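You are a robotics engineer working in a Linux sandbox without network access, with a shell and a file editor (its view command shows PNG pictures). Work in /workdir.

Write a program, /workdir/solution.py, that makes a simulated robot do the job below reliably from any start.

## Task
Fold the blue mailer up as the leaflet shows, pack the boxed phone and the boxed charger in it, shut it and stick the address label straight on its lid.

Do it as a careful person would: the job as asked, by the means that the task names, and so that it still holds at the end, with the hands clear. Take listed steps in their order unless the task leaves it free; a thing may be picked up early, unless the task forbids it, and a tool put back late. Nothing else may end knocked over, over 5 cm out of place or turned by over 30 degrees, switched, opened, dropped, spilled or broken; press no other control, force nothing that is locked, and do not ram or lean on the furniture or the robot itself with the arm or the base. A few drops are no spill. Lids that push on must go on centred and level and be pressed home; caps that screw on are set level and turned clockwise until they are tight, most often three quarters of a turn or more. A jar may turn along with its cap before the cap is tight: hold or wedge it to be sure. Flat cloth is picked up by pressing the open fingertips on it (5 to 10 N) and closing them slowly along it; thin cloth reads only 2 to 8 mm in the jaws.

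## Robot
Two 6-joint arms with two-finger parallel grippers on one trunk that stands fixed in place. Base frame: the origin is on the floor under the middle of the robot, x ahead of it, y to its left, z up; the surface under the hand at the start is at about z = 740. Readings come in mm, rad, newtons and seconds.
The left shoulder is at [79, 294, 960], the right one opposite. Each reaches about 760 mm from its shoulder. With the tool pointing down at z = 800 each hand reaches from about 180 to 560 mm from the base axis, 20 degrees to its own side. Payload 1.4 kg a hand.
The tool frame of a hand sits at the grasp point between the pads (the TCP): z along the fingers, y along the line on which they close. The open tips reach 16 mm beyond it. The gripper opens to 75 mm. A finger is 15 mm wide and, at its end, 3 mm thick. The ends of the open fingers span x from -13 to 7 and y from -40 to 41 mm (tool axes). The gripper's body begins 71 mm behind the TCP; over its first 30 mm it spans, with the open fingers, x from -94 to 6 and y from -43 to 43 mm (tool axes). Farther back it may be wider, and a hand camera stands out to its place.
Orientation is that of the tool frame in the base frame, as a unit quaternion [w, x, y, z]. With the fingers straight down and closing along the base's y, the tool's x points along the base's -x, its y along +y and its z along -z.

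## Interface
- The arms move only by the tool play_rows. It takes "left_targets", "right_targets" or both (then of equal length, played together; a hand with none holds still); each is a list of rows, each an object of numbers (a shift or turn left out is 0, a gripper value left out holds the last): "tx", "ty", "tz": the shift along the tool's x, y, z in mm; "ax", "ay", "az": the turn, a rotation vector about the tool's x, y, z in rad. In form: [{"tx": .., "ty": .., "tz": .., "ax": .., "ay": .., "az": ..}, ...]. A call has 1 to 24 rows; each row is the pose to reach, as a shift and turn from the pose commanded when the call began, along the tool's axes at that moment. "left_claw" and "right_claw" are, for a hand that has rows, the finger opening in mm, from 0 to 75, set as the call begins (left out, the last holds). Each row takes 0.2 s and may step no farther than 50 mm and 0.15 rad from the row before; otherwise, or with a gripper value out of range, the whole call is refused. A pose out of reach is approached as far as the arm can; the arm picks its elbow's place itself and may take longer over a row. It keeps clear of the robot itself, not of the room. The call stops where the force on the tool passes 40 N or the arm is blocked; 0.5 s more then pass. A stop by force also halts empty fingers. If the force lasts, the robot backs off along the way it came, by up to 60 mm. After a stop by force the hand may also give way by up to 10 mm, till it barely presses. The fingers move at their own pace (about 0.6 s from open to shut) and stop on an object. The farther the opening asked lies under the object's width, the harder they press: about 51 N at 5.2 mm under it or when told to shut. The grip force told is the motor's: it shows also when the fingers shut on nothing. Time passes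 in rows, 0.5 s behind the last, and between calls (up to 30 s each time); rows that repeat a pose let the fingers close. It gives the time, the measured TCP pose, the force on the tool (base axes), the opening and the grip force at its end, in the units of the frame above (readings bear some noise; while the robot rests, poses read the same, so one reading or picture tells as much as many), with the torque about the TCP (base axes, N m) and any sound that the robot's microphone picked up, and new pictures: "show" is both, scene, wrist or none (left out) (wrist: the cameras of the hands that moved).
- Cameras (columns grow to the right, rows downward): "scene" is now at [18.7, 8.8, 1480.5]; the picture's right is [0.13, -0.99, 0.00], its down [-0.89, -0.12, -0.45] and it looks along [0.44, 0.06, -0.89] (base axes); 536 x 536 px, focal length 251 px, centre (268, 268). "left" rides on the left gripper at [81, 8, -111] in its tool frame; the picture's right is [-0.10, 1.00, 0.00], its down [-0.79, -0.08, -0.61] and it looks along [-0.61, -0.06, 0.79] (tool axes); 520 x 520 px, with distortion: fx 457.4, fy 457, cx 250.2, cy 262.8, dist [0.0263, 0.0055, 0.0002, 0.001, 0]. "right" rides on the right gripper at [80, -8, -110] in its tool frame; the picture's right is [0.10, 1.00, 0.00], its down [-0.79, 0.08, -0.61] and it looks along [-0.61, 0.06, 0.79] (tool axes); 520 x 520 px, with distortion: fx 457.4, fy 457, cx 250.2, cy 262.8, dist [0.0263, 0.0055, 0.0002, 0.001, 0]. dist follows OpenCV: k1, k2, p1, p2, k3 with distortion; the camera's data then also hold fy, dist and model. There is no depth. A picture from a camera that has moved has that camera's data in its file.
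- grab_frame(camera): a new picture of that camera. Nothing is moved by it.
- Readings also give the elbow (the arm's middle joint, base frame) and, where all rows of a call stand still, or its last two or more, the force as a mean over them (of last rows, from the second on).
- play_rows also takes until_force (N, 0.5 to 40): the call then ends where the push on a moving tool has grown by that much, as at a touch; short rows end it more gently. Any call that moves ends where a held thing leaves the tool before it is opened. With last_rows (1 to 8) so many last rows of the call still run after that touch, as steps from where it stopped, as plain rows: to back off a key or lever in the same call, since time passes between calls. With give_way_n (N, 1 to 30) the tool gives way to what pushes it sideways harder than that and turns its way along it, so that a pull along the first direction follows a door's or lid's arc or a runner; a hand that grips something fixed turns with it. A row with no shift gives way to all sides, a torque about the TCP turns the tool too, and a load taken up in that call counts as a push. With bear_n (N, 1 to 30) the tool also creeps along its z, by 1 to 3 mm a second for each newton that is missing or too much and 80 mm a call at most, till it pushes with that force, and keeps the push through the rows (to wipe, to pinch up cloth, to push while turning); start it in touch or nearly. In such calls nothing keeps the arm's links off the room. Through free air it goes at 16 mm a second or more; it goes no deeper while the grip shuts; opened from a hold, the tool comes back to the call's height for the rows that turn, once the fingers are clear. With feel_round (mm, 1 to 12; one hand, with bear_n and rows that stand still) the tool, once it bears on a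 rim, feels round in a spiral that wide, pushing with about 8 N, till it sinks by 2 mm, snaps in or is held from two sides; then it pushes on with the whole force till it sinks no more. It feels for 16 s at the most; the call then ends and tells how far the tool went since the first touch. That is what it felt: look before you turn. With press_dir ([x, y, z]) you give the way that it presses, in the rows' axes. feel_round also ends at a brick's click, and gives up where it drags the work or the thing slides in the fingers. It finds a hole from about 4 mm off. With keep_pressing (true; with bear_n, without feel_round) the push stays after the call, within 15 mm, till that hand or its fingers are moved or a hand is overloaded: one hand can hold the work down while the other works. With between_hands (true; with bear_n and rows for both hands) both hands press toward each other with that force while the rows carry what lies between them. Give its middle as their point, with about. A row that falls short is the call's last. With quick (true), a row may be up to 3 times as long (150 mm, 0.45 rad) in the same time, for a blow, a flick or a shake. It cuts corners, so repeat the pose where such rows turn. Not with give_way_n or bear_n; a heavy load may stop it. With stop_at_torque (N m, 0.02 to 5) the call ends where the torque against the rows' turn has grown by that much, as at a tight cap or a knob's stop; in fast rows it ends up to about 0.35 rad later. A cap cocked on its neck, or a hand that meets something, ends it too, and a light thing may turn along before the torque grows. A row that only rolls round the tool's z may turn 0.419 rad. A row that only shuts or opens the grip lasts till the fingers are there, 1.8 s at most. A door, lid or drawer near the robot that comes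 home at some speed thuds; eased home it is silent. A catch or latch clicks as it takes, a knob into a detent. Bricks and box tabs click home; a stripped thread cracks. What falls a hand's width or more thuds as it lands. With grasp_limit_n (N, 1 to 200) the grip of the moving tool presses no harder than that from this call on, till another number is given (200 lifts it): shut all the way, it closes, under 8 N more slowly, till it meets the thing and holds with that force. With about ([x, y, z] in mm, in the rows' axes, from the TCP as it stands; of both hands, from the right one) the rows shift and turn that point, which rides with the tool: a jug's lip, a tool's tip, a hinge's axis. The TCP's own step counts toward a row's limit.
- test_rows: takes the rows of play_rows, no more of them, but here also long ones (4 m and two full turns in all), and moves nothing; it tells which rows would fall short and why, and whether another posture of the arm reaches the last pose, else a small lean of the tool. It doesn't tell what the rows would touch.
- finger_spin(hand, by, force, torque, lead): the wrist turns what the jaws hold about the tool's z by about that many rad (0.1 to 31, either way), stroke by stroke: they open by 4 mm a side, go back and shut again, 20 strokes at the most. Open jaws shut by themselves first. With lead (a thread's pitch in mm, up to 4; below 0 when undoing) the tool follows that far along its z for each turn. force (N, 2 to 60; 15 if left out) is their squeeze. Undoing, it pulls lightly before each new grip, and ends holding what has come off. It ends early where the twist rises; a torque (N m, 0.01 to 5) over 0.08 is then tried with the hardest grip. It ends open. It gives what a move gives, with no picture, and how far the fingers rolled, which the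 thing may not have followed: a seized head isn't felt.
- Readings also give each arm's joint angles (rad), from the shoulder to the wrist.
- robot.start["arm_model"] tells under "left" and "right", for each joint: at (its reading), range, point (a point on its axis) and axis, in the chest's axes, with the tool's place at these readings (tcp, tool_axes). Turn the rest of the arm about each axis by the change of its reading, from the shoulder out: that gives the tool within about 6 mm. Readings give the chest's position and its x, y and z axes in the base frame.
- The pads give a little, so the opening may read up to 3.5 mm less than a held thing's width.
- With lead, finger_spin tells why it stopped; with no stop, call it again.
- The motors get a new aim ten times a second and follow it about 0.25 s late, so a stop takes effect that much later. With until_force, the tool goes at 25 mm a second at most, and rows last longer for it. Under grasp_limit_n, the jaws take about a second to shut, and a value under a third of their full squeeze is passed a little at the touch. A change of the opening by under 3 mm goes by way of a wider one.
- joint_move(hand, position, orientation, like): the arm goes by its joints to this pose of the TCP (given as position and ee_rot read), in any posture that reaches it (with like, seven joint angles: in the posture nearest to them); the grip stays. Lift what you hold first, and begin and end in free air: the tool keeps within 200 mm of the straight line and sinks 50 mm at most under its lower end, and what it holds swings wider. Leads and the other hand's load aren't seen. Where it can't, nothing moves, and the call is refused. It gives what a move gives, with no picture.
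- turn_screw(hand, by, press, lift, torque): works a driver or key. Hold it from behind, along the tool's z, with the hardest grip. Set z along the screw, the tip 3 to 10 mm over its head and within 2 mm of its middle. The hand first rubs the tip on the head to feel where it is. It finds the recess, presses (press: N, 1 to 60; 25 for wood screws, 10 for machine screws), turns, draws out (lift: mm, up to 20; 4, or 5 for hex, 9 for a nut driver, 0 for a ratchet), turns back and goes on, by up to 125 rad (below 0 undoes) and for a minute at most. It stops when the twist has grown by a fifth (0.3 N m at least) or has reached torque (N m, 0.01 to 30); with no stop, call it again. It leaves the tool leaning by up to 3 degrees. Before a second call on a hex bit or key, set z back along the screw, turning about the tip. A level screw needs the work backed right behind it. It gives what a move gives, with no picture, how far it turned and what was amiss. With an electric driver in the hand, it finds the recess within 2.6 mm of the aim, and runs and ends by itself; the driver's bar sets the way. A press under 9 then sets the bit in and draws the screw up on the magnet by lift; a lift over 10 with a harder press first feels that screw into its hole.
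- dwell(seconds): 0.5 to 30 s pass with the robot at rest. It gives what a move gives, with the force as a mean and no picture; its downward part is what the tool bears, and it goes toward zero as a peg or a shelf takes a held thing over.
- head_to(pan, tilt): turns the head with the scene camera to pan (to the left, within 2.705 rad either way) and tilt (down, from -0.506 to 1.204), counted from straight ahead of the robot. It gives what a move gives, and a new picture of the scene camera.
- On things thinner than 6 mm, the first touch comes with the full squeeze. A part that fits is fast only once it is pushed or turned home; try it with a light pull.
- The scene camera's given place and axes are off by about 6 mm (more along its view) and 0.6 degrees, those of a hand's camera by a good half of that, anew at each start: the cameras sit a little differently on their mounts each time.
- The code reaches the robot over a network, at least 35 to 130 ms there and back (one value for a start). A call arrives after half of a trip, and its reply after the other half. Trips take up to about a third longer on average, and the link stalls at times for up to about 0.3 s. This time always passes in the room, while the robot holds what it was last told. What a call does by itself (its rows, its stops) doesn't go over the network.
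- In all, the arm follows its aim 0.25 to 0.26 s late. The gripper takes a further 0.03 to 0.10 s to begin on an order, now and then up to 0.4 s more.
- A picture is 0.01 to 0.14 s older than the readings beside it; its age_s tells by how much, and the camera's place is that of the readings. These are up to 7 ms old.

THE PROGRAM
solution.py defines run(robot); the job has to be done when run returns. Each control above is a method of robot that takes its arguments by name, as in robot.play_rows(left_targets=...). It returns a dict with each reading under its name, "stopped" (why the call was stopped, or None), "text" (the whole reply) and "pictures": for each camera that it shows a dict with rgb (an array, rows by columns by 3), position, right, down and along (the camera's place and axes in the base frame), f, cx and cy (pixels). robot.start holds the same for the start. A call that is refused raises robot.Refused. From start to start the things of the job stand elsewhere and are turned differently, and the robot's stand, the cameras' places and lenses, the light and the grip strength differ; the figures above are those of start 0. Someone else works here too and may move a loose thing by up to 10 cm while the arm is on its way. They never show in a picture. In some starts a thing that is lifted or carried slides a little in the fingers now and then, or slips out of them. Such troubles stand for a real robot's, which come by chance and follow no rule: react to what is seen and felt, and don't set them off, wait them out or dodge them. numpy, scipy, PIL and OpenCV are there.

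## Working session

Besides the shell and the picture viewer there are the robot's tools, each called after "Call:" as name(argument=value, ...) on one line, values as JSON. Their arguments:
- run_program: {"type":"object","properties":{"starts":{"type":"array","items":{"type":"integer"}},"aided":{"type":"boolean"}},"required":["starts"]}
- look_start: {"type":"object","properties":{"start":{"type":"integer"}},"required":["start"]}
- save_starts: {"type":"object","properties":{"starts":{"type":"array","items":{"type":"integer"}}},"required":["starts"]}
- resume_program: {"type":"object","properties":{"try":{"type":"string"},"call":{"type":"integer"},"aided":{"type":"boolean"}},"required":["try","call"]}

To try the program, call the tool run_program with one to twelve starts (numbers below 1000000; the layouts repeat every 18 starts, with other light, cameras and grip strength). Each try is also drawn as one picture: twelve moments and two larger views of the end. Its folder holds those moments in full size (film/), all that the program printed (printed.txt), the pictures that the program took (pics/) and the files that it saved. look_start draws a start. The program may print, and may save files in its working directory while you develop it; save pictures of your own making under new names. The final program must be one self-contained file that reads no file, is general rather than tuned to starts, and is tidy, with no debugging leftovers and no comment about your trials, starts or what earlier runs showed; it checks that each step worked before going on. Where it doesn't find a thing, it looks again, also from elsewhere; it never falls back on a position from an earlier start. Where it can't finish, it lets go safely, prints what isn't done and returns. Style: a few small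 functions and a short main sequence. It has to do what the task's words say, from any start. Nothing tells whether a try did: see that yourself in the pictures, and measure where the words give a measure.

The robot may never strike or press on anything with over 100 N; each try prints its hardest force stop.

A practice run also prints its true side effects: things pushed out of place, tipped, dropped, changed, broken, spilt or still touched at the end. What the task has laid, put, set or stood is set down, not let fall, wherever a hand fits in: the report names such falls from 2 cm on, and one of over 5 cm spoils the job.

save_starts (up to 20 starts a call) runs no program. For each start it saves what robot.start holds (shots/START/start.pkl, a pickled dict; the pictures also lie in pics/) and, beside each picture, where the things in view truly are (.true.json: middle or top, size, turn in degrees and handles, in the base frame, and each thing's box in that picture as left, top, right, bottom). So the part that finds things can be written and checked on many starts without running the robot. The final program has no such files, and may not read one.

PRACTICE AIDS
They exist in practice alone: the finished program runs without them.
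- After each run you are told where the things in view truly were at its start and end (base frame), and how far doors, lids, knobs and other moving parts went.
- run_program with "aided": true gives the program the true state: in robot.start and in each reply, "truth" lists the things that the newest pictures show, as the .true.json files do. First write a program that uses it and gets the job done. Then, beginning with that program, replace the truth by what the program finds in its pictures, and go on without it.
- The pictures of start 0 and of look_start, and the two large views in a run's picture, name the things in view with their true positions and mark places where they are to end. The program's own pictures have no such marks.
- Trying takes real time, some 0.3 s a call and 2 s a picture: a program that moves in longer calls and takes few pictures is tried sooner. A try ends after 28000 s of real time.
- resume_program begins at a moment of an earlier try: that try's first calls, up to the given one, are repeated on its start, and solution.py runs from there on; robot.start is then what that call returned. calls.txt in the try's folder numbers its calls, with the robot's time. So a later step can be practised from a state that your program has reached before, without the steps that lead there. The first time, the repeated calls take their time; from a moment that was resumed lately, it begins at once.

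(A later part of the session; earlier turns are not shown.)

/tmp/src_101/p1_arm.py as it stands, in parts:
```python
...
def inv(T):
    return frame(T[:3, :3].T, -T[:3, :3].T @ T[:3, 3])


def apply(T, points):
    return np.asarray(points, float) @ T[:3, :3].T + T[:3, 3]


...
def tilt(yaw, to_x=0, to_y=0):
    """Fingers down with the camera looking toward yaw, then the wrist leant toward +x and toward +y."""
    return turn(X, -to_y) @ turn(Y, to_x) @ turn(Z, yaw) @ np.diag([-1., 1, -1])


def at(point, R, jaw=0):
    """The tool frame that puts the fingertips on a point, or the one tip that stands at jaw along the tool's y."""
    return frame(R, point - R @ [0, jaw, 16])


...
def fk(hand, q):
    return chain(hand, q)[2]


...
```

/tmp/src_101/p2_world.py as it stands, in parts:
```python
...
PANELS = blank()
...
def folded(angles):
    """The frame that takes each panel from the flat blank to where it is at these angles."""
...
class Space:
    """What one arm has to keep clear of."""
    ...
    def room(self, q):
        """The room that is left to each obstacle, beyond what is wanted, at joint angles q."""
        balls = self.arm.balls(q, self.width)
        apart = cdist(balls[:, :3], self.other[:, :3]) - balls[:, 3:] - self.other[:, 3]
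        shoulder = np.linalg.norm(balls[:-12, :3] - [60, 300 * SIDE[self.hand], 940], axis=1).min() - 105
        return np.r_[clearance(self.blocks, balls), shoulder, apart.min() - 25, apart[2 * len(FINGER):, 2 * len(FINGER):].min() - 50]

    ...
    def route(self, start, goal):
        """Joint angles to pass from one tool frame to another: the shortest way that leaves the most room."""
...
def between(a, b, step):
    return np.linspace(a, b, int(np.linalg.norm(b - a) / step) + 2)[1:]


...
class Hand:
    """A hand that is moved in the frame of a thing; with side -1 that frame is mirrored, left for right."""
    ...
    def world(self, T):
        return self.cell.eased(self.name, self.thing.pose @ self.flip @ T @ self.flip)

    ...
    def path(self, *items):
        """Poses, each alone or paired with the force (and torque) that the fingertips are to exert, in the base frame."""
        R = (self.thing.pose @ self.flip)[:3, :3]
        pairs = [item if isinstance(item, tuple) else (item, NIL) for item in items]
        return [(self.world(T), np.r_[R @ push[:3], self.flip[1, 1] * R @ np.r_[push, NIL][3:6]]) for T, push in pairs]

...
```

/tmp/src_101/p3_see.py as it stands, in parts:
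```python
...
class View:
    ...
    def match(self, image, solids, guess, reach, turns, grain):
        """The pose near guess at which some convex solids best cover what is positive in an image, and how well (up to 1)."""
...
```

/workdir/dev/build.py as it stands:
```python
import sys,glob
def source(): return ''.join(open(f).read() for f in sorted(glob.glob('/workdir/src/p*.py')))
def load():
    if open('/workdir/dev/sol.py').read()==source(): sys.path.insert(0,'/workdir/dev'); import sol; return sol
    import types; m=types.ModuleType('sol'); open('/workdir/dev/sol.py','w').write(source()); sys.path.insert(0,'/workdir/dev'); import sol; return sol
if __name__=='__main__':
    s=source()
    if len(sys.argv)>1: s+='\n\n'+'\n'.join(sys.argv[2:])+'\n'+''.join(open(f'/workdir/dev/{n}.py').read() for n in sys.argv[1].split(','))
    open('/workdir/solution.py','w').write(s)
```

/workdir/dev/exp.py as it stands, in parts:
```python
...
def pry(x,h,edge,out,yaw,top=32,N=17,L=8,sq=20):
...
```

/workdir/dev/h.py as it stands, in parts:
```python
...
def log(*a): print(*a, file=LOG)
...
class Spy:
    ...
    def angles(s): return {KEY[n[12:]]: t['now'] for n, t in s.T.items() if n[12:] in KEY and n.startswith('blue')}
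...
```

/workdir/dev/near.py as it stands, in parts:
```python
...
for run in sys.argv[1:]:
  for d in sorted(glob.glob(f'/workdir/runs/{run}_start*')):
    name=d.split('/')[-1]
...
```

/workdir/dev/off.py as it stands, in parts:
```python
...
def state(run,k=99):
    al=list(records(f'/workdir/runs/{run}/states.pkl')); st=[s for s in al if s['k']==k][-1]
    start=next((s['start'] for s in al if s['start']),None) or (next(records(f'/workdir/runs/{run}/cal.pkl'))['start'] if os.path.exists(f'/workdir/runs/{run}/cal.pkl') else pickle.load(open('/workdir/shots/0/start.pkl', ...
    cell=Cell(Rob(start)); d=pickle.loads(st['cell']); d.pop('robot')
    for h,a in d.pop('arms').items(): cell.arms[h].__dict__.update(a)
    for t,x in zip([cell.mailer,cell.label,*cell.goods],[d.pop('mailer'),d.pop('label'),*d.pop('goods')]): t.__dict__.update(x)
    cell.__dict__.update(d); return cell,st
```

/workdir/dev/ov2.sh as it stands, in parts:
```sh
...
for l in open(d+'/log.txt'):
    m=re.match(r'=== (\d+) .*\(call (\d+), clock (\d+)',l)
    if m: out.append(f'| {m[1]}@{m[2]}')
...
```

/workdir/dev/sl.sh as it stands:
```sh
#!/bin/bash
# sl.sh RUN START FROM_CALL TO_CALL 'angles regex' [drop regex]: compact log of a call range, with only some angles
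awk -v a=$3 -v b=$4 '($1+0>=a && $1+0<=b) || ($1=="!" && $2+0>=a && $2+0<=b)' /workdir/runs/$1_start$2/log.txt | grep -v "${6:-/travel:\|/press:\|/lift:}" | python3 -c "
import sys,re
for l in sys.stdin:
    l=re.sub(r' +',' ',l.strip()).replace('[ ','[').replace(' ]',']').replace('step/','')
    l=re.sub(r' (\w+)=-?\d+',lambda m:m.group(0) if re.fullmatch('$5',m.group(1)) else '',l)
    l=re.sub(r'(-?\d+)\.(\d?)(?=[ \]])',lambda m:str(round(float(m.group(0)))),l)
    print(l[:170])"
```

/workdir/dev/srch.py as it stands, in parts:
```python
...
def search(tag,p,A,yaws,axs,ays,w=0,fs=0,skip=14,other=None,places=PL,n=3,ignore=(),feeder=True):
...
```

```bash
cd /workdir; bash dev/sl.sh 101 151 634 775 'B|Lid|Tk|rw|lw|F' | cut -c1-150 | head -70
```

```text
634 TRACK ['s', 'r'] err [1 1 0] B:84/84 rw:93/88 Tk:47/48 (0.4s)
637 shut_lid:1484 r [84 40 138] e[-3 2 -1] w0 g43 r10 | M[379 24 2] F=84 B=83 rw=88 lw=89 Lid=-15 Tk=18
638 shut_lid:1485 r [-16 33 127] e[-15 -5 -3] w0 g44 r5 | M[379 24 2] F=84 B=83 rw=88 lw=89 Lid=-2 Tk=61
639 shut_lid/follow:588 r [-26 32 128] e[-11 -5 -4] w28 g0 r2 | M[379 24 2] F=84 B=83 rw=88 lw=89 Lid=-3 Tk=64
640 shut_lid/follow:588 r [-26 39 133] e[2 3 -2] w54 g0 r5 | M[379 24 2] F=84 B=83 rw=88 lw=89 Lid=-2 Tk=44
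641 shut_lid/follow:588 r [-27 37 134] e[0 1 0] w54 g0 r5 | M[379 24 2] F=84 B=83 rw=88 lw=89 Tk=44
642 shut_lid/follow:588 r [-30 36 129] e[1 0 -2] w56 g0 r7 | M[379 24 2] F=84 B=83 rw=88 lw=89 Tk=44
643 shut_lid/follow:588 r [-27 36 124] e[2 -3 -3] w52 g0 r7 | M[379 24 2] F=84 B=83 rw=88 lw=89 Tk=44
644 shut_lid/follow:588 r [-29 38 125] e[0 -1 -2] w52 g0 r5 | M[379 24 2] F=84 B=83 rw=88 lw=89 Tk=44
645 shut_lid/follow:588 r [-29 38 127] e[0 0 0] w52 g0 r5 | M[379 24 2] F=84 B=83 rw=88 lw=89 Tk=44
646 shut_lid/follow:588 r [-25 41 124] e[2 1 0] w49 g0 r10 | M[378 24 2] F=84 B=83 rw=88 lw=89 Tk=44
647 shut_lid/follow:588 r [-28 39 123] e[0 -1 -1] w49 g0 r1 | M[378 24 2] F=84 B=83 rw=88 lw=89 Tk=44
648 shut_lid/follow:588 r [-24 40 120] e[1 -1 -2] w45 g0 r2 | M[378 24 2] F=84 B=83 rw=88 lw=89 Tk=44
649 shut_lid/follow:588 r [-19 40 119] e[2 -3 -1] w41 g0 r6 | M[378 24 2] F=84 B=83 rw=88 lw=89 Tk=44
650 shut_lid/follow:588 r [-20 42 118] e[1 -1 -1] w41 g0 r3 | M[378 24 2] F=84 B=83 rw=88 lw=89 Tk=44
651 shut_lid/follow:588 r [-15 42 117] e[3 0 -1] w36 g0 r3 | M[378 24 2] F=84 B=83 rw=88 lw=89 Tk=44
652 shut_lid/follow:588 r [-17 41 115] e[1 -2 -3] w36 g0 r3 | M[378 24 2] F=84 B=83 rw=88 lw=89 Tk=44
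653 shut_lid/follow:588 r [-19 43 115] e[-1 0 -3] w36 g0 r3 | M[378 24 2] F=84 B=83 rw=88 lw=89 Tk=44
654 shut_lid/follow:588 r [-23 47 113] e[2 3 5] w36 g0 r4 | M[378 24 2] F=84 B=83 rw=88 lw=89 Tk=44
655 shut_lid/follow:588 r [-25 42 108] e[-1 -1 0] w36 g0 r2 | M[378 25 2] F=84 B=83 rw=88 lw=89 Tk=44
656 shut_lid/follow:588 r [-31 43 99] e[-1 -2 1] w36 g0 r3 | M[378 25 2] F=84 B=83 rw=88 lw=89 Tk=44
657 shut_lid/follow:588 r [-31 44 98] e[-1 -1 0] w36 g0 r3 | M[378 25 2] F=84 B=83 rw=88 lw=89 Tk=44
658 shut_lid/follow:588 r [-34 44 88] e[0 -1 -1] w36 g0 r4 | M[378 25 2] F=84 B=83 rw=88 lw=89 Tk=44
659 shut_lid/follow:588 r [-38 44 83] e[-2 0 0] w31 g0 r6 | M[378 25 2] F=84 B=83 rw=88 lw=89 Tk=44
660 shut_lid:1496 r [-52 34 70] e[-3 -10 -11] w46 g0 r4 | M[378 25 2] F=83 B=83 rw=88 lw=89 Tk=44
661 shut_lid:1497 r [-70 28 72] e[-11 -12 -15] w60 g0 r9 | M[378 25 2] F=83 B=83 rw=88 lw=89 Tk=44
662 shut_lid:1498 r [-74 14 45] e[-11 -23 -23] w60 g0 r6 | M[378 25 2] F=83 B=83 rw=88 lw=89 Tk=44
663 shut_lid:1499 r [-82 1 37] e[-19 -36 -31] w60 g0 r2 | M[378 25 2] F=83 B=83 rw=88 lw=89 Tk=44
668 TRACK ['s', 'r'] err [1 0 0] B:83/83 rw:87/78 Lid:-1/-1 Tk:44/43 (1.3s)
671 shut_lid:1484 r [88 38 138] e[1 0 -1] w0 g41 r7 | M[378 25 2] F=83 B=83 rw=78 lw=89 Tk=48
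672 shut_lid:1485 r [14 39 134] e[15 1 3] w0 g42 r7 | M[378 25 2] F=83 B=91 rw=84 lw=89 Lid=25 Tk=46
673 shut_lid/follow:588 r [-18 37 128] e[-3 0 -5] w28 g0 r8 | M[307 23 0] F=83 B=91 rw=84 lw=88 Lid=13 Tk=46
674 shut_lid/follow:588 r [-29 35 133] e[-1 -1 -2] w54 g0 r6 | M[286 19 5] F=83 B=91 rw=84 lw=88 Lid=11 Tk=46
675 shut_lid/follow:588 r [-29 35 134] e[-1 -1 0] w54 g0 r7 | M[286 19 5] F=83 B=91 rw=84 lw=88 Lid=11 Tk=46
676 shut_lid/follow:588 r [-31 36 133] e[0 -1 2] w56 g0 r3 | M[284 19 6] F=83 B=91 rw=84 lw=88 Lid=12 Tk=46
677 shut_lid/follow:588 r [-31 37 133] e[0 0 2] w56 g0 r5 | M[284 19 6] F=83 B=91 rw=84 lw=88 Lid=12 Tk=46
678 shut_lid/follow:588 r [-30 36 125] e[0 -2 -2] w53 g0 r8 | M[284 19 6] F=83 B=91 rw=84 lw=88 Lid=15 Tk=46
679 shut_lid/follow:588 r [-30 38 125] e[0 -1 -2] w53 g0 r1 | M[284 19 6] F=83 B=91 rw=84 lw=88 Lid=15 Tk=46
680 shut_lid/follow:588 r [-30 38 125] e[-1 -1 -2] w53 g0 r4 | M[284 19 6] F=83 B=91 rw=84 lw=88 Lid=15 Tk=46
681 shut_lid/follow:588 r [-25 42 127] e[3 2 3] w49 g0 r9 | M[284 19 6] F=83 B=91 rw=84 lw=88 Lid=16 Tk=46
682 shut_lid/follow:588 r [-25 42 126] e[2 2 2] w49 g0 r2 | M[284 19 6] F=83 B=91 rw=84 lw=88 Lid=17 Tk=46
683 shut_lid/follow:588 r [-26 42 125] e[1 1 1] w49 g0 r4 | M[284 19 6] F=83 B=91 rw=84 lw=88 Lid=18 Tk=46
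684 shut_lid/follow:588 r [-24 40 121] e[0 -2 0] w44 g0 r9 | M[284 19 6] F=83 B=91 rw=84 lw=88 Lid=23 Tk=45
685 shut_lid/follow:588 r [-18 40 124] e[3 -3 5] w40 g0 r5 | M[284 19 6] F=83 B=91 rw=84 lw=88 Lid=25 Tk=45
686 shut_lid/follow:588 r [-19 41 124] e[2 -2 5] w40 g0 r6 | M[284 19 6] F=83 B=91 rw=84 lw=88 Lid=26 Tk=45
687 shut_lid/follow:588 r [-19 41 124] e[2 -2 4] w40 g0 r7 | M[284 19 6] F=83 B=91 rw=84 lw=88 Lid=26 Tk=45
688 shut_lid/follow:588 r [-14 44 124] e[4 2 5] w35 g0 r13 | M[284 19 6] F=83 B=91 rw=84 lw=88 Lid=27 Tk=45
689 shut_lid/follow:588 r [-15 45 124] e[3 2 5] w35 g0 r14 | M[284 19 6] F=83 B=91 rw=85 lw=88 Lid=27 Tk=45
690 shut_lid/follow:588 r [-38 39 87] e[-20 -4 -32] w36 g0 r3 | M[283 19 6] F=84 B=91 rw=88 lw=88 Lid=50 Tk=45
691 shut_lid/follow:588 r [-18 42 110] e[7 -2 2] w36 g0 r5 | M[283 20 6] F=84 B=91 rw=88 lw=88 Lid=41 Tk=45
692 shut_lid/follow:588 r [-22 45 110] e[2 1 1] w36 g0 r3 | M[280 22 9] F=84 B=91 rw=88 lw=88 Lid=40 Tk=45
693 shut_lid/follow:588 r [-24 45 109] e[1 2 0] w36 g0 r5 | M[280 22 9] F=84 B=91 rw=88 lw=88 Lid=41 Tk=45
694 shut_lid/follow:588 r [-30 45 100] e[0 1 2] w36 g0 r6 | M[280 22 9] F=84 B=91 rw=88 lw=88 Lid=56 Tk=45
695 shut_lid/follow:588 r [-31 45 97] e[-2 1 -1] w36 g0 r5 | M[280 22 9] F=84 B=91 rw=88 lw=88 Lid=58 Tk=45
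696 shut_lid/follow:588 r [-35 45 87] e[-2 0 -1] w36 g0 r6 | M[280 22 9] F=84 B=91 rw=89 lw=89 Lid=73 Tk=45
697 shut_lid/follow:588 r [-38 47 84] e[-2 3 1] w31 g0 r1 | M[279 22 9] F=84 B=91 rw=89 lw=89 Lid=72 Tk=45
698 shut_lid/follow:588 r [-37 45 84] e[0 1 1] w32 g0 r2 | M[279 22 9] F=84 B=91 rw=89 lw=89 Lid=72 Tk=45
699 shut_lid:1496 r [-46 40 79] e[2 -3 -2] w46 g0 r3 | M[268 16 13] F=84 B=91 rw=88 lw=89 Lid=51 Tk=45
700 shut_lid:1497 r [-64 33 76] e[-5 -6 -10] w60 g0 r7 | M[248 5 17] t1 F=84 B=91 rw=88 lw=89 Lid=40 Tk=45
701 shut_lid:1498 r [-60 32 66] e[4 -5 -2] w60 g0 r7 | M[247 5 17] F=84 B=91 rw=88 lw=89 Lid=40 Tk=45
702 shut_lid:1499 r [-59 30 65] e[4 -7 -3] w60 g0 r10 | M[247 5 17] F=84 B=91 rw=88 lw=89 Lid=40 Tk=45
706 TRACK ['s', 'r'] err [0 0 0] F:93/84 B:92/91 Lid:40/40 Tk:43/45 (1.2s)
714 TRACK ['s', 'l'] err [10 5 -1] F:93/84 B:103/91 Lid:28/40 (0.1s)
716 let_go/back_off:1794 l [-15 137 96] e[2 0 2] w10 g0 r3 | M[247 5 16] F=84 B=91 rw=88 lw=89 Lid=40 Tk=45
723 TRACK ['s', 'l', 'r'] err [0 0 0] F:99/84 B:92/91 Lid:39/40 Tk:45/45 (1.6s)
728 TRACK ['s', 'l'] err [10 5 -2] F:99/84 B:103/91 Lid:28/40 (0.1s)
730 let_go/back_off:1794 l [-16 136 95] e[2 -1 2] w10 g0 r4 | M[247 5 16] F=84 B=91 rw=88 lw=89 Lid=40 Tk=45
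736 TRACK ['s', 'l', 'r'] err [0 0 0] F:109/84 B:92/91 Lid:39/40 Tk:45/45 (1.7s)
741 TRACK ['s', 'l'] err [10 5 -1] F:110/84 B:103/91 lw:94/89 Lid:28/40 (0.1s)
743 let_go/back_off:1794 l [-18 137 96] e[1 -1 2] w10 g0 r4 | M[247 5 16] F=84 B=91 rw=88 lw=89 Lid=40 Tk=45
```

```bash
cd /workdir; awk '$1+0>=632 && $1+0<=639' runs/101_start149/log.txt | cut -c1-100,150-260; ls dev; sed -n 1,40p dev/off.py
```

```text
632 stand_by/travel:514          r [ -6.6 -70.1 218.2] e[-2.  -0.6  0.5] w40 g0 r5 | M[353 50 -0.4]  lt=86 li=93 B=83 rw=92 lbe=89 Tk=49 lw=92
634 stand_by/travel:515          r [  19.  -194.   230.4] e[-0.2 -1.4 -2.8] w75 g0 r0 | M[353 50 -0.=89 lt=86 li=93 B=83 rw=92 lbe=89 Tk=49 lw=92
636   TRACK ['s', 'r'] err [2.5 -0.0 0.1] ri:91/94 rt:88/84 B:82/83 rw:96/92 Tk:49/49 (0.4s)
637 travel/travel:515            r [ 87.7  43.8 141. ] e[0.3 5.8 1.5] w0 g39 r6 | M[353 50 -0.4] ri==86 li=93 B=83 rw=92 Lid=-17 lbe=89 Tk=21 lw=92
639 step/shut_lid:1484           r [ 83.4  38.3 135. ] e[-3.9  0.3 -4.4] w0 g39 r7 | M[353 50 -0.4]  lt=86 li=93 B=83 rw=92 Lid=-16 lbe=89 Tk=23 lw=92
__pycache__
a.py
a_.py
acts.py
box.py
build.py
cal.pkl
chg.py
clr.py
clr2.py
comp.py
ctl.py
drags.py
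dry.py
earopt.py
ears.py
ears2.py
errm.py
exp.py
fine.py
fitfk.py
fits.pkl
geo.py
grid.py
h.py
holdopt.py
jumps.py
kin.py
lag.py
lag2.py
lag3.py
last.sh
lay.py
lg.sh
mkcal.py
near.py
off.py
opt.py
ov.sh
ov2.sh
ovl.py
plan.py
pnp.pkl
raw.py
sd.sh
seat.py
seats.py
servo.py
sides.py
sides2.py
sl.sh
sol.py
srch.py
ss.py
st.py
sub.py
sweep_back.py
t.py
t1.py
t2.py
t3.py
t4.py
t5.py
tcal.py
tcal2.py
tmpl.py
ttrack.py
tv.py
vis0.py
x_grip.py
x_lift.py
x_probe.py
x_pry.py
x_seat.py
x_side.py
"""offline helpers: revive dumped views / states"""
import build,pickle,glob,sys,time,os; S=build.load(); from sol import *
np.set_printoptions(precision=1,suppress=True,linewidth=200)
def records(path):
    with open(path,'rb') as f:
        while f.peek(1): yield pickle.load(f)
def revive(d,start):
    v=View.__new__(View); v.__dict__.update(d); v.sort(*table_tint(start['pictures'][v.name])); return v
class Rob:
    def __init__(s,start): s.start=start
def calibrated(run):
    d=next(records(f'/workdir/runs/{run}/cal.pkl')); c=Cell(Rob(d['start'])); views=[revive(v,d['start']) for v in d['views']]
    c.mailer.pose=d['pose']; return c,views,d
def state(run,k=99):
    al=list(records(f'/workdir/runs/{run}/states.pkl')); st=[s for s in al if s['k']==k][-1]
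    start=next((s['start'] for s in al if s['start']),None) or (next(records(f'/workdir/runs/{run}/cal.pkl'))['start'] if os.path.exists(f'/workdir/runs/{run}/cal.pkl') else pickle.load(open('/workdir/shots/0/start.pkl','rb')))
    cell=Cell(Rob(start)); d=pickle.loads(st['cell']); d.pop('robot')
    for h,a in d.pop('arms').items(): cell.arms[h].__dict__.update(a)
    for t,x in zip([cell.mailer,cell.label,*cell.goods],[d.pop('mailer'),d.pop('label'),*d.pop('goods')]): t.__dict__.update(x)
    cell.__dict__.update(d); return cell,st
```

```bash
cd /workdir/dev; cat > /tmp/r1.py <<'EOF'
import sys; sys.path.insert(0,'/workdir/dev')
from off import *
NAMES=['table','plate','pole','wallL','wallR','leaflet','feeder','label']+list(PANELS)+['shoulder','other','otherbody']
for run in sys.argv[1:]:
    cell,st=state(run,16)
    hand=Hand(cell,'right'); start=np.clip(cell.angles['lid'] + cell.angles['back'] - 90, 0, 50)
    T=hand.world(at(apply(folded({'back': 91, 'lid': start-24 - 1})['lid'], [198, 38, -1.5]), tilt(90, -10, -30), 0))
    sp=Space(cell,'right',75); n=sp.route(hand.arm.goal,T); print(run,cell.angles['back'],cell.angles['lid'],cell.angles['tuck'])
    for a,b in zip(n,n[1:]):
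        for q in between(a,b,.11):
            r=sp.room(q); print('  ',apply(inv(cell.mailer.pose)@fk('right',q),16*Z),{NAMES[k]:round(r[k]) for k in np.flatnonzero(r<0)})
        print('  --')
EOF
python3 /tmp/r1.py 101_start149 101_start150 | cut -c1-170
```

```text
101_start149 82.4 2.9 49.1
   [  19.  -172.1  237.5] {}
   [  21.2 -151.9  242. ] {}
   [  22.1 -130.9  246.8] {}
   [  21.4 -109.1  251.8] {}
   [ 19.1 -86.7 257.2] {}
   [ 15.3 -63.9 262.8] {}
   [  9.7 -40.6 268.8] {}
   [  2.3 -17.1 275. ] {}
  --
   [ 11.2   5.1 253.5] {}
   [ 18.4  26.8 230.4] {}
   [ 23.7  47.7 205.6] {'tuck': -5}
   [ 27.2  67.7 179.4] {'lid': -4, 'tuck': -21}
  --
   [ 47.7  59.1 166.3] {'lid': -9, 'tuck': -17, ('wing', 1): -10}
   [ 67.8  49.1 152.9] {'tuck': -28, ('wing', 1): -2}
   [ 87.3  38.  139.4] {'lid': -13, 'tuck': -41}
  --
101_start150 85.1 2.7 48.3
   [  27.1 -172.3  237.4] {}
   [  28.4 -152.5  241.8] {}
   [  28.2 -131.8  246.6] {}
   [  26.6 -110.5  251.6] {}
   [ 23.5 -88.6 257. ] {}
   [ 18.7 -66.2 262.7] {}
   [ 12.3 -43.6 268.7] {}
   [  4.2 -20.7 275. ] {}
  --
   [ 12.3   1.9 253.6] {}
   [ 18.6  23.9 230.4] {}
   [ 23.1  44.9 205.7] {}
   [ 25.9  65.  179.4] {'lid': -4, 'tuck': -16}
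  --
   [ 46.8  57.3 166.3] {'lid': -4, 'tuck': -17, ('wing', 1): -2}
   [ 67.3  48.3 152.9] {'tuck': -35}
   [ 87.3  38.  139.4] {'lid': -19, 'tuck': -44}
  --
```

```bash
cd /workdir; grep '^=== [0-5] ' runs/101_start15[23]/log.txt | cut -c1-170;  bash dev/sl.sh 101 153 190 260 'B|Lid|F' | cut -c1-130 | head -60
```

```text
runs/101_start152/log.txt:=== 0 start the front wall (call 61, clock 120, real 79, cpu 7) M[440 92 20.0] 
runs/101_start152/log.txt:=== 1 raise the back wall (call 169, clock 302, real 201, cpu 14) M[371 38 -4.0] F=26
runs/101_start152/log.txt:=== 2 fold the back wall (call 195, clock 353, real 242, cpu 17) M[374 27 -4.5] F=18 B=38
runs/101_start152/log.txt:=== 3 lift the front wall (call 213, clock 393, real 282, cpu 18) M[372 27 -3.7] F=19 lbe=-11 B=84 rbe=-11
runs/101_start152/log.txt:=== 4 fold the front wall (call 231, clock 424, real 310, cpu 20) M[373 27 -4.3] F=36 lbe=-10 B=62 rbe=-10
runs/101_start153/log.txt:=== 0 start the front wall (call 59, clock 115, real 80, cpu 7) M[317 37 -30.3] 
runs/101_start153/log.txt:=== 1 raise the back wall (call 240, clock 439, real 296, cpu 19) M[358 -27 3.0] F=22
193 TRACK ['s', 'l'] err [0 0 0] (0.1s)
197 pry_front:1153 l [-87 46 0] e[-4 1 -1] w60 g8 r18 | M[353 -27 3]
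198 pry_front:1154 l [-85 46 10] e[2 0 -1] w60 g8 r17 | M[353 -27 3] F=17
199 pry_front:1157 l [-73 44 15] e[7 -2 -6] w45 g0 r13 | M[357 -27 3] t1 F=6
200 pry_front:1158 l [-77 43 23] e[0 -3 4] w51 g0 r3 | M[357 -27 3] F=9
201 pry_front:1159 l [-90 45 85] e[-1 -1 0] w70 g0 r7 | M[357 -27 3] F=9
206 TRACK ['s', 'l', 'r'] err [-1 -1 0] F:9/9 (0.4s)
210 TRACK ['s', 'l'] err [0 0 0] (0.1s)
214 pry_front:1153 l [-86 42 0] e[-4 -3 -1] w59 g8 r19 | M[356 -27 3] F=10
215 pry_front:1154 l [-84 41 10] e[0 -1 -1] w60 g14 r16 | M[355 -27 3] F=21
216 pry_front:1157 l [-79 41 20] e[1 0 0] w53 g15 r16 | M[356 -27 3] F=40
217 pry_front:1158 l [-80 41 22] e[-1 0 1] w59 g0 r2 | M[356 -27 3] F=15
218 pry_front:1159 l [-89 40 83] e[-1 -1 -2] w70 g0 r3 | M[356 -27 3] F=15
223 TRACK ['s', 'l', 'r'] err [0 -1 0] F:15/15 (0.4s)
227 TRACK ['s', 'l'] err [0 0 0] (0.1s)
231 pry_front:1153 l [-85 41 1] e[-4 -4 0] w58 g12 r19 | M[355 -27 3] F=15
232 pry_front:1154 l [-83 40 10] e[1 -1 0] w57 g12 r16 | M[355 -27 3] F=33
233 pry_front:1157 l [-78 39 23] e[1 0 3] w46 g14 r17 | M[355 -27 3] F=55
234 pry_front:1158 l [-76 39 22] e[0 0 2] w52 g0 r12 | M[358 -27 3] F=22
235 pry_front:1159 l [-90 39 84] e[-2 0 -1] w70 g0 r12 | M[358 -27 3] F=22
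240 TRACK ['s', 'l', 'r'] err [-1 0 0] F:22/22 (0.4s)
244 TRACK ['s', 'r'] err [1 0 0] (0.1s)
246 raise_back:1185 r [-65 -1 35] e[-2 -1 -2] w75 g0 r2 | M[358 -27 3] F=22
247 raise_back:1186 r [-67 -2 12] e[-5 -2 0] w75 g0 r13 | M[360 -28 3] t1 F=11
251 raise_back:1188 l [231 106 5] e[-3 1 -6] w0 g44 r6 | M[360 -28 3] t1 F=11
252 raise_back:1189 l [230 53 18] e[0 -1 0] w0 g45 r9 | M[360 -28 3] t1 F=11
253 raise_back:1190 r [-65 -3 9] e[-3 -3 2] w75 g0 r26 | M[362 -28 3] F=18
254 raise_back:1191 l [50 44 168] e[-15 -1 -4] w0 g45 r6 | M[362 -28 3] F=18
255 raise_back:1192 l [206 46 89] e[-2 1 0] w0 g44 r3 | M[362 -28 3] F=18
260 TRACK ['s', 'r'] err [0 0 0] F:18/18 B:-0/0 (0.4s)
```

```bash
cd /workdir; bash dev/sl.sh 101 153 150 192 'B|Lid|F' | grep pry | cut -c1-110;  bash dev/sl.sh 101 153 261 330 'B|Lid|F' | grep -v "1185\|1192"| cut -c1-110 | head -24; for s in 145 148 149 150 151 152 153 154 157 159 160 167; do echo $s; grep "raise_back:11\(86\|88\|89\|90\)" runs/101_start$s/log.txt | head -4 | sed 's/step.raise_back//; s/  */ /g' | cut -c1-110; done
```

```text
160 pry_front:1153 l [-89 46 0] e[-6 1 -1] w59 g6 r18 | M[356 -26 3]
161 pry_front:1153 l [-89 46 0] e[-6 1 -1] w58 g12 r19 | M[356 -26 3]
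162 pry_front:1154 l [-87 46 9] e[1 0 -1] w58 g12 r17 | M[356 -26 3] F=16
163 pry_front:1157 l [-78 44 13] e[4 -1 -7] w43 g0 r13 | M[356 -26 3]
164 pry_front:1158 l [-81 45 20] e[-2 0 2] w48 g0 r10 | M[356 -26 3]
165 pry_front:1159 l [-92 46 84] e[-1 0 -1] w69 g0 r7 | M[356 -26 3]
178 pry_front:1153 l [-88 43 0] e[-5 -2 0] w59 g7 r18 | M[354 -26 4]
179 pry_front:1153 l [-87 43 0] e[-5 -2 0] w59 g9 r20 | M[355 -26 3]
180 pry_front:1154 l [-86 42 10] e[1 -1 0] w58 g9 r16 | M[355 -26 3] F=16
181 pry_front:1157 l [-76 41 14] e[5 0 -6] w42 g0 r12 | M[354 -27 3]
182 pry_front:1158 l [-76 38 19] e[2 -4 1] w48 g0 r1 | M[356 -27 3]
183 pry_front:1159 l [-92 42 85] e[-1 0 0] w70 g0 r7 | M[355 -26 3]
268 TRACK ['s', 'l'] err [1 -1 0] F:18/18 B:-1/0 (0.5s)
274 TRACK ['s', 'r'] err [1 0 0] (0.1s)
277 raise_back:1186 r [-62 -3 15] e[0 -3 3] w75 g0 r14 | M[362 -28 3] t2 F=2 B=-2
281 raise_back:1188 l [233 105 9] e[-1 0 -2] w0 g45 r3 | M[362 -28 3] t2 F=2 B=-2
282 raise_back:1189 l [231 54 19] e[1 0 0] w0 g44 r15 | M[362 -28 3] t2 F=2 B=-2
283 raise_back:1190 r [-61 -5 8] e[2 -5 1] w74 g0 r24 | M[362 -28 3] F=8
284 raise_back:1191 l [50 43 169] e[-14 -2 -2] w0 g44 r6 | M[362 -28 3] F=8
290 TRACK ['s', 'r'] err [1 1 0] F:10/11 B:-0/-0 (0.4s)
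298 TRACK ['s', 'l'] err [1 -2 0] F:10/11 B:-2/-0 lbe:-4/0 (0.4s)
304 TRACK ['s', 'r'] err [1 0 0] (0.1s)
307 raise_back:1186 r [-64 -2 15] e[-1 -2 3] w75 g0 r15 | M[362 -28 3] t2 B=-2
311 raise_back:1188 l [230 104 8] e[-3 -1 -4] w0 g46 r8 | M[362 -28 3] t2 B=-2
312 raise_back:1189 l [230 55 17] e[0 1 -2] w0 g46 r6 | M[362 -28 3] t2 B=-2
313 raise_back:1190 r [-62 -4 8] e[0 -4 1] w75 g0 r25 | M[362 -28 3] F=8
314 raise_back:1191 l [50 45 169] e[-14 0 -2] w0 g46 r7 | M[362 -28 3] F=8
320 TRACK ['s', 'r'] err [1 1 0] F:9/10 B:-0/0 lbe:-4/0 (0.5s)
328 TRACK ['s', 'l'] err [1 -2 0] F:9/10 B:-1/0 lbe:-6/0 (0.4s)
145
194 :1186 r [-69.3 -10. -0.8] e[ -6.7 -10. -12.9] w75 g1 r7 | M[354 61 4.0] t10 F=10 ro=2 lo=2
198 :1188 l [233.3 103.1 11. ] e[-0.2 -1.9 -0.6] w0 g40 r8 | M[354 61 4.0] t8 F=9 ro=2 lo=2
199 :1189 l [231.2 56.1 18.3] e[ 1.4 2.1 -0.6] w0 g40 r10 | M[355 58 2.8] t9 F=9 ro=2
200 :1190 r [-69.2 -10.9 7.3] e[ -6.9 -10.9 0.4] w74 g0 r26 | M[356 58 2.4] F=22 B=7 Lid=5
148
219 :1186 r [-65.6 -2.3 12.2] e[-3. -2.3 0.1] w75 g0 r12 | M[369 32 0.7] t14 F=14
223 :1188 l [231.5 105.9 6.9] e[-1.9 0.9 -4.6] w0 g44 r3 | M[369 32 0.7] t14 F=14
224 :1189 l [231.1 58.1 14.1] e[ 1.2 4.1 -4.8] w0 g44 r8 | M[370 31 0.2] t14 F=14
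225 :1190 r [-64.9 -4.2 4.1] e[-2.6 -4.2 -2.8] w75 g0 r22 | M[372 31 -0.4] F=8 B=12 Lid=8
149
176 :1186 r [-66.1 -2.9 10.7] e[-3.4 -2.9 -1.3] w74 g0 r9 | M[353 64 1.6] t14 F=14
180 :1188 l [234.8 102.8 11. ] e[ 1.3 -2.2 -0.6] w0 g39 r7 | M[353 64 1.6] t14 F=14
181 :1189 l [231.7 55.2 17.7] e[ 1.8 1.2 -1.2] w0 g39 r11 | M[353 60 -0.8] t14 F=15
182 :1190 r [-67.2 -6. 3.7] e[-5. -6. -3.2] w74 g0 r22 | M[356 59 -1.0] F=10 B=15 Lid=9
150
155 :1186 r [-65.8 0.4 12.9] e[-3.2 0.4 0.8] w75 g0 r12 | M[347 54 2.0] t13 F=13
159 :1188 l [230.1 104. 8.3] e[-3.4 -1. -3.2] w0 g40 r2 | M[347 54 2.0] t13 F=13
160 :1189 l [235. 59. 18.4] e[ 5.2 5. -0.6] w0 g40 r8 | M[348 53 1.2] t13 F=13
161 :1190 r [-64. -2.3 4.8] e[-1.7 -2.3 -2.2] w74 g0 r23 | M[349 53 1.0] F=8 B=14 Lid=9
151
127 :1186 r [-63.7 -1.9 13. ] e[-1.1 -1.9 0.9] w75 g0 r11 | M[371 10 -2.0] t12 F=12
131 :1188 l [235.4 107.8 11.9] e[1.9 2.8 0.4] w0 g43 r6 | M[371 10 -2.0] t12 F=12
132 :1189 l [231.9 58.1 16.6] e[ 2. 4.1 -2.4] w0 g43 r14 | M[371 9 -2.4] t11 F=11
133 :1190 r [-62.4 -3. 5.4] e[-0.1 -3. -1.5] w75 g0 r23 | M[373 9 -2.8] F=8 B=12 Lid=8
152
175 :1186 r [-70.2 -9.2 -0.4] e[ -7.6 -9.2 -12.5] w75 g0 r6 | M[372 31 -3.0] t9 F=9
179 :1188 l [234.5 106.5 12.1] e[1. 1.5 0.5] w0 g39 r11 | M[372 31 -3.0] t9 F=9
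180 :1189 l [233.9 55.3 17.8] e[ 4. 1.3 -1.2] w0 g40 r13 | M[372 29 -4.0] t9 F=9
181 :1190 r [-70.5 -9.8 6.3] e[-8.2 -9.8 -0.6] w74 g0 r23 | M[374 28 -4.3] F=18 B=9 Lid=6
153
247 :1186 r [-67.2 -2.5 12.2] e[-4.6 -2.5 0.1] w75 g0 r13 | M[360 -28 3.0] t1 F=11
251 :1188 l [230.7 105.7 5.4] e[-2.8 0.7 -6.1] w0 g44 r6 | M[360 -28 3.0] t1 F=11
252 :1189 l [229.5 53.3 18.4] e[-0.3 -0.7 -0.5] w0 g45 r9 | M[360 -28 3.0] t1 F=11
253 :1190 r [-65.3 -3.3 8.9] e[-3. -3.3 2. ] w75 g0 r26 | M[362 -28 3.0] F=18
154
156 :1186 r [-66.6 -0.7 13. ] e[-4. -0.7 0.9] w75 g0 r14 | M[378 -0 -0.6] t13 F=12
160 :1188 l [231.5 106.2 7.6] e[-2. 1.2 -3.9] w0 g38 r11 | M[378 -0 -0.6] t13 F=12
161 :1189 l [233.1 58.1 15.5] e[ 3.2 4.1 -3.4] w0 g38 r2 | M[378 -1 -0.6] t13 F=12
162 :1190 r [-67.2 -2.6 3.5] e[-4.9 -2.6 -3.4] w75 g0 r21 | M[380 -2 -1.2] F=8 B=13 Lid=9
157
173 :1186 r [-65.4 -0.4 12.1] e[-2.8 -0.4 0. ] w75 g0 r11 | M[374 43 2.2] t14 F=14
177 :1188 l [231.9 104. 8.4] e[-1.6 -1. -3.2] w0 g41 r7 | M[374 43 2.2] t14 F=14
178 :1189 l [233.6 60.7 17. ] e[ 3.8 6.7 -2. ] w0 g42 r5 | M[375 42 1.3] t14 F=14
179 :1190 r [-64. -2.2 3.3] e[-1.7 -2.2 -3.6] w75 g0 r21 | M[377 41 1.0] F=7 B=13 Lid=8
159
175 :1186 r [-53.1 -1.5 11.4] e[ 9.5 -1.5 -0.6] w75 g0 r13 | M[322 37 -3.9] t14 F=14
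179 :1188 l [232.2 104.1 10. ] e[-1.3 -0.9 -1.6] w0 g44 r2 | M[322 37 -3.9] t14 F=14
180 :1189 l [230.7 57.8 15.8] e[ 0.8 3.8 -3.1] w0 g44 r13 | M[322 37 -4.0] t14 F=14
181 :1190 r [-55.6 -2.4 2.7] e[ 6.7 -2.4 -4.3] w75 g0 r20 | M[324 36 -4.3] Lid=9 B=14 F=6
160
211 :1186 r [-70.1 -2.2 10.9] e[-7.5 -2.2 -1.1] w75 g0 r14 | M[379 -18 2.2] t11 F=12
215 :1188 l [234. 103. 11.] e[ 0.5 -2. -0.5] w0 g42 r9 | M[379 -18 2.2] t11 F=12
216 :1189 l [231.5 55.5 18.2] e[ 1.6 1.5 -0.8] w0 g43 r4 | M[379 -21 0.6] t11 F=12
217 :1190 r [-73.1 -2.9 5.4] e[-10.8 -2.9 -1.5] w75 g0 r23 | M[381 -21 0.4] F=14 B=12 Lid=8
167
177 :1186 r [-65.1 -0.7 12.7] e[-2.5 -0.7 0.7] w75 g0 r11 | M[352 65 1.9] t14 F=14
181 :1188 l [231.8 104. 7.4] e[-1.7 -1. -4.2] w0 g39 r2 | M[352 65 1.9] t14 F=14
182 :1189 l [233.4 57.5 17.5] e[ 3.5 3.5 -1.5] w0 g38 r6 | M[352 64 1.8] t14 F=14
183 :1190 r [-66.3 -1.7 4.8] e[-4. -1.7 -2.1] w75 g0 r23 | M[355 63 1.3] F=8 B=15 Lid=10
```

```bash
cd /workdir; cat > dev/pry.py <<'EOF'
import sys,re,glob
# pry.py RUN...: every pry attempt of steps 0 and 3
for run in sys.argv[2:]:
  for d in sorted(glob.glob(f'/workdir/runs/{run}_start*')):
    step=None; cur=[]; out=[]; err=''
    for l in open(d+'/log.txt'):
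        m=re.match(r'=== (\d+)',l)
        if m: step=m[1]
        if step!=sys.argv[1]: continue
        m=re.match(r'\s*(\d+) \S*pry_front:\d+\s+l \[(.*?)\] e\[(.*?)\] w(\d+) g(-?\d+).*M\[(\S+) (\S+) (\S+)\]',l)
        if m:
            F=re.search(r' F=(-?\d+)',l); cur.append((m[3].split(),m[4],m[5],F[1] if F else '0',m.groups()[5:],m[2].split()))
        elif 'TRACK' in l and len(cur)>=5:
            c=cur[-5]; out.append(f"e{float(c[0][0]):.0f},{float(c[0][2]):.0f} n{len(cur)-4} "+' '.join(f'{x[1]}/{x[2]}/{x[3]}' for x in cur[-5:-2])+' ->'+cur[-1][3]); M=c[4]; cur=[]
    if out: print(d.split('/')[-1].replace('start',''),*M,' | '.join(out))
EOF
python3 dev/pry.py 0 097 098 099 100 101 | cut -c1-250
```

```text
098_72 372 37 5.0 e-6,-1 n1 60/8/0 60/8/16 60/24/38 ->13 | e-5,-1 n1 59/9/14 59/9/30 46/15/57 ->22
098_73 364 64 1.2 e-4,-2 n1 61/13/0 60/12/18 52/21/42 ->16
098_75 343 -2 2.4 e-5,-0 n2 59/8/0 58/8/16 42/0/0 ->0 | e-7,-0 n2 59/9/0 59/8/16 48/23/40 ->14 | e-4,-0 n1 59/14/14 59/11/30 50/19/56 ->24
098_76 372 28 2.4 e-4,-1 n1 61/16/0 60/11/17 49/22/40 ->14 | e-3,-1 n1 58/8/16 58/6/34 50/14/60 ->26
098_78 348 63 0.6 e-7,0 n1 60/10/0 60/10/16 59/21/38 ->12 | e-6,0 n1 60/14/12 59/11/29 52/19/53 ->22
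098_80 382 36 1.2 e-4,-6 n1 61/12/0 60/9/18 43/0/0 ->2 | e-5,-6 n1 60/12/3 60/11/20 59/22/42 ->16 | e-4,-6 n1 59/10/17 58/5/35 46/20/61 ->28
098_81 353 -19 1.8 e-4,0 n1 60/9/0 60/9/16 55/19/36 ->13 | e-4,1 n1 59/20/14 59/10/30 48/18/54 ->22
098_83 373 40 2.5 e-8,-2 n2 58/11/0 58/11/15 42/0/0 ->0 | e-7,-2 n1 60/9/0 60/8/16 59/20/38 ->12 | e-7,-2 n1 60/14/13 59/11/29 48/18/55 ->22
098_86 369 19 3.4 e-7,0 n1 59/11/0 60/10/16 57/12/38 ->10 | e-6,0 n3 57/10/7 56/9/17 42/0/6 ->10 | e-6,0 n1 59/10/11 59/9/27 48/21/52 ->21
098_88 374 -15 -0.6 e-6,-2 n3 57/7/0 57/6/16 43/0/4 ->8 | e-6,-1 n1 59/11/8 59/10/24 55/13/46 ->18
098_89 369 40 -0.2 e-5,0 n1 60/9/0 60/15/17 59/25/38 ->13 | e-6,0 n1 59/12/13 59/11/29 47/16/55 ->22
099_100 370 9 0.6 e-6,-2 n2 58/9/0 58/9/16 42/0/4 ->8 | e-5,-2 n2 59/14/8 59/13/24 49/15/45 ->17
099_101 383 39 3.0 e-6,-0 n2 59/9/0 59/9/16 42/0/3 ->7 | e-5,-1 n1 60/11/7 59/10/23 43/0/18 ->18
099_103 374 42 -0.4 e-7,-1 n1 60/9/0 60/9/16 59/20/39 ->13 | e-5,-1 n1 59/14/13 59/12/30 50/18/55 ->23
099_105 309 41 17.1 e-5,-1 n1 60/11/0 60/10/16 42/0/3 ->6 | e-4,-1 n1 60/14/7 60/12/24 59/22/45 ->17
099_106 369 -15 1.6 e-7,-2 n1 60/11/0 60/11/16 60/20/38 ->12 | e-5,-2 n1 60/13/12 59/10/29 52/20/53 ->23
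099_107 361 41 0.6 e-5,-1 n2 60/15/0 59/14/17 59/20/39 ->13 | e-4,-1 n1 60/12/13 59/11/30 47/15/56 ->22
099_90 372 37 4.9 e-6,-1 n1 60/12/0 60/11/16 59/23/38 ->13 | e-6,-1 n1 59/18/13 59/9/29 47/17/56 ->18
099_91 363 61 1.4 e-2,-2 n1 61/13/0 60/10/18 52/21/42 ->16 | e-1,-2 n1 59/12/17 58/6/36 46/18/63 ->23
099_92 363 43 0.2 e-6,-1 n2 59/14/0 59/14/16 42/0/0 ->2 | e-5,-1 n1 60/9/2 60/8/18 59/25/40 ->14 | e-6,-1 n1 59/17/14 58/9/31 46/16/58 ->25
099_93 361 -3 0.6 e-4,-0 n1 60/8/0 60/7/16 42/0/8 ->10 | e-2,0 n1 60/11/10 59/10/27 47/15/53 ->22
099_95 350 64 0.4 e-4,-2 n1 62/23/0 60/11/18 48/24/40 ->14 | e-6,-1 n1 59/18/15 59/9/31 47/18/58 ->20
099_97 361 14 -2.2 e-5,-1 n1 60/11/0 59/10/16 60/21/38 ->13 | e-5,-1 n1 60/14/13 59/12/29 48/18/56 ->22
100_108 372 37 4.9 e-6,-1 n1 60/11/0 60/11/15 59/24/38 ->12 | e-6,-1 n1 59/10/11 59/10/28 47/17/52 ->18
100_110 361 38 -1.0 e-5,-1 n1 59/10/0 59/10/16 59/20/38 ->12 | e-6,-1 n1 59/12/12 59/10/29 46/16/55 ->22
100_111 359 -8 0.6 e-6,-1 n1 60/11/0 60/11/16 50/17/39 ->14 | e-4,-1 n1 59/13/15 58/11/32 47/16/56 ->23
100_113 347 63 2.2 e-4,-1 n2 60/14/0 59/13/16 59/24/38 ->12 | e-3,-2 n1 66/23/12 60/20/20 59/24/41 ->14 | e-2,-2 n2 58/18/16 58/9/34 47/16/61 ->27
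100_117 341 -15 0.1 e-5,1 n2 59/17/0 59/16/17 42/0/8 ->10 | e-4,1 n1 59/9/10 60/12/20 59/20/40 ->14 | e-5,1 n1 59/10/15 58/8/32 51/12/55 ->22
100_119 375 39 -0.2 e-6,-1 n3 57/12/0 57/11/16 45/0/4 ->8 | e-6,-1 n1 59/10/9 59/9/25 50/21/50 ->20
100_120 377 39 0.6 e-6,-1 n2 60/16/0 60/15/16 42/0/9 ->9 | e-6,-1 n1 59/9/9 59/8/25 52/15/48 ->20
100_122 374 17 1.2 e-5,0 n2 58/9/0 58/8/16 42/0/6 ->7 | e-4,0 n1 61/13/7 60/10/23 46/14/46 ->18
100_123 312 37 16.8 e-4,-1 n1 60/11/0 60/10/17 59/22/39 ->13 | e-4,-1 n1 59/19/14 59/10/31 51/18/56 ->23
100_125 376 40 2.4 e-7,-1 n1 59/9/0 59/8/16 59/24/39 ->14 | e-6,-1 n1 58/17/15 58/9/32 46/17/59 ->26
100_137 375 39 1.0 e-8,-1 n3 57/6/0 57/7/16 52/21/38 ->14 | e-6,-1 n1 59/13/14 59/12/30 50/15/55 ->23
100_141 312 36 18.1 e-4,-0 n1 60/9/0 60/10/16 59/20/38 ->13 | e-3,-1 n1 59/12/14 58/10/31 49/17/57 ->24
101_145 352 66 3.4 e-4,-1 n1 60/10/0 60/9/18 60/20/40 ->14 | e-1,-1 n1 60/13/16 58/8/35 49/15/61 ->26
101_148 367 32 1.0 e-6,-3 n2 58/8/0 58/8/17 50/20/39 ->13 | e-4,-3 n1 58/15/16 56/0/10 42/0/9 ->11 | e-4,-3 n1 59/16/13 57/0/10 42/0/10 ->11 | e-4,-3 n1 59/10/13 59/8/30 48/15/57 ->24
101_149 346 66 -0.2 e-0,-3 n1 68/22/0 60/8/18 46/17/40 ->14 | e-7,-2 n1 61/20/15 59/8/33 47/16/59 ->26
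101_150 343 53 1.6 e-3,-1 n1 60/10/0 60/10/16 59/21/38 ->12 | e-2,-1 n1 60/16/13 59/12/29 50/15/54 ->23
101_151 371 10 -2.4 e-4,-2 n3 56/7/0 56/7/16 42/0/4 ->8 | e-5,-2 n1 60/10/8 59/10/25 53/19/48 ->20
101_152 368 39 -3.5 e-5,-5 n1 60/8/0 60/8/17 59/21/40 ->13 | e-5,-5 n1 58/8/15 58/7/32 45/12/60 ->26
101_153 355 -27 3.4 e-6,-1 n2 58/12/0 58/12/16 43/0/0 ->0 | e-5,-0 n2 59/9/0 58/9/16 42/0/0 ->0 | e-4,-1 n1 60/8/0 60/8/17 45/0/6 ->9 | e-4,-1 n1 59/8/10 60/14/21 53/15/40 ->15 | e-4,-0 n1 58/12/15 57/12/33 46/14/55 ->22
101_154 374 0 -0.6 e-7,-2 n1 60/10/0 60/10/15 42/0/6 ->10 | e-6,-1 n1 59/9/11 59/9/26 46/15/52 ->21
101_157 373 42 1.2 e-6,-2 n1 60/13/0 60/12/16 59/21/38 ->14 | e-5,-1 n1 59/13/14 59/12/30 50/19/56 ->24
101_159 314 38 18.7 e-4,-1 n1 60/11/0 60/11/17 59/20/39 ->14 | e-4,-1 n1 59/11/14 59/9/31 50/19/57 ->24
101_160 375 -18 1.2 e-6,-2 n2 60/15/0 60/14/16 42/0/0 ->0 | e-6,-2 n3 57/8/0 56/7/16 44/0/6 ->10 | e-5,-2 n1 59/10/10 59/9/27 50/20/50 ->21
101_167 348 65 1.6 e-4,-1 n1 60/8/0 60/8/16 60/22/38 ->12 | e-5,-2 n1 64/22/12 59/8/31 47/17/57 ->23
```

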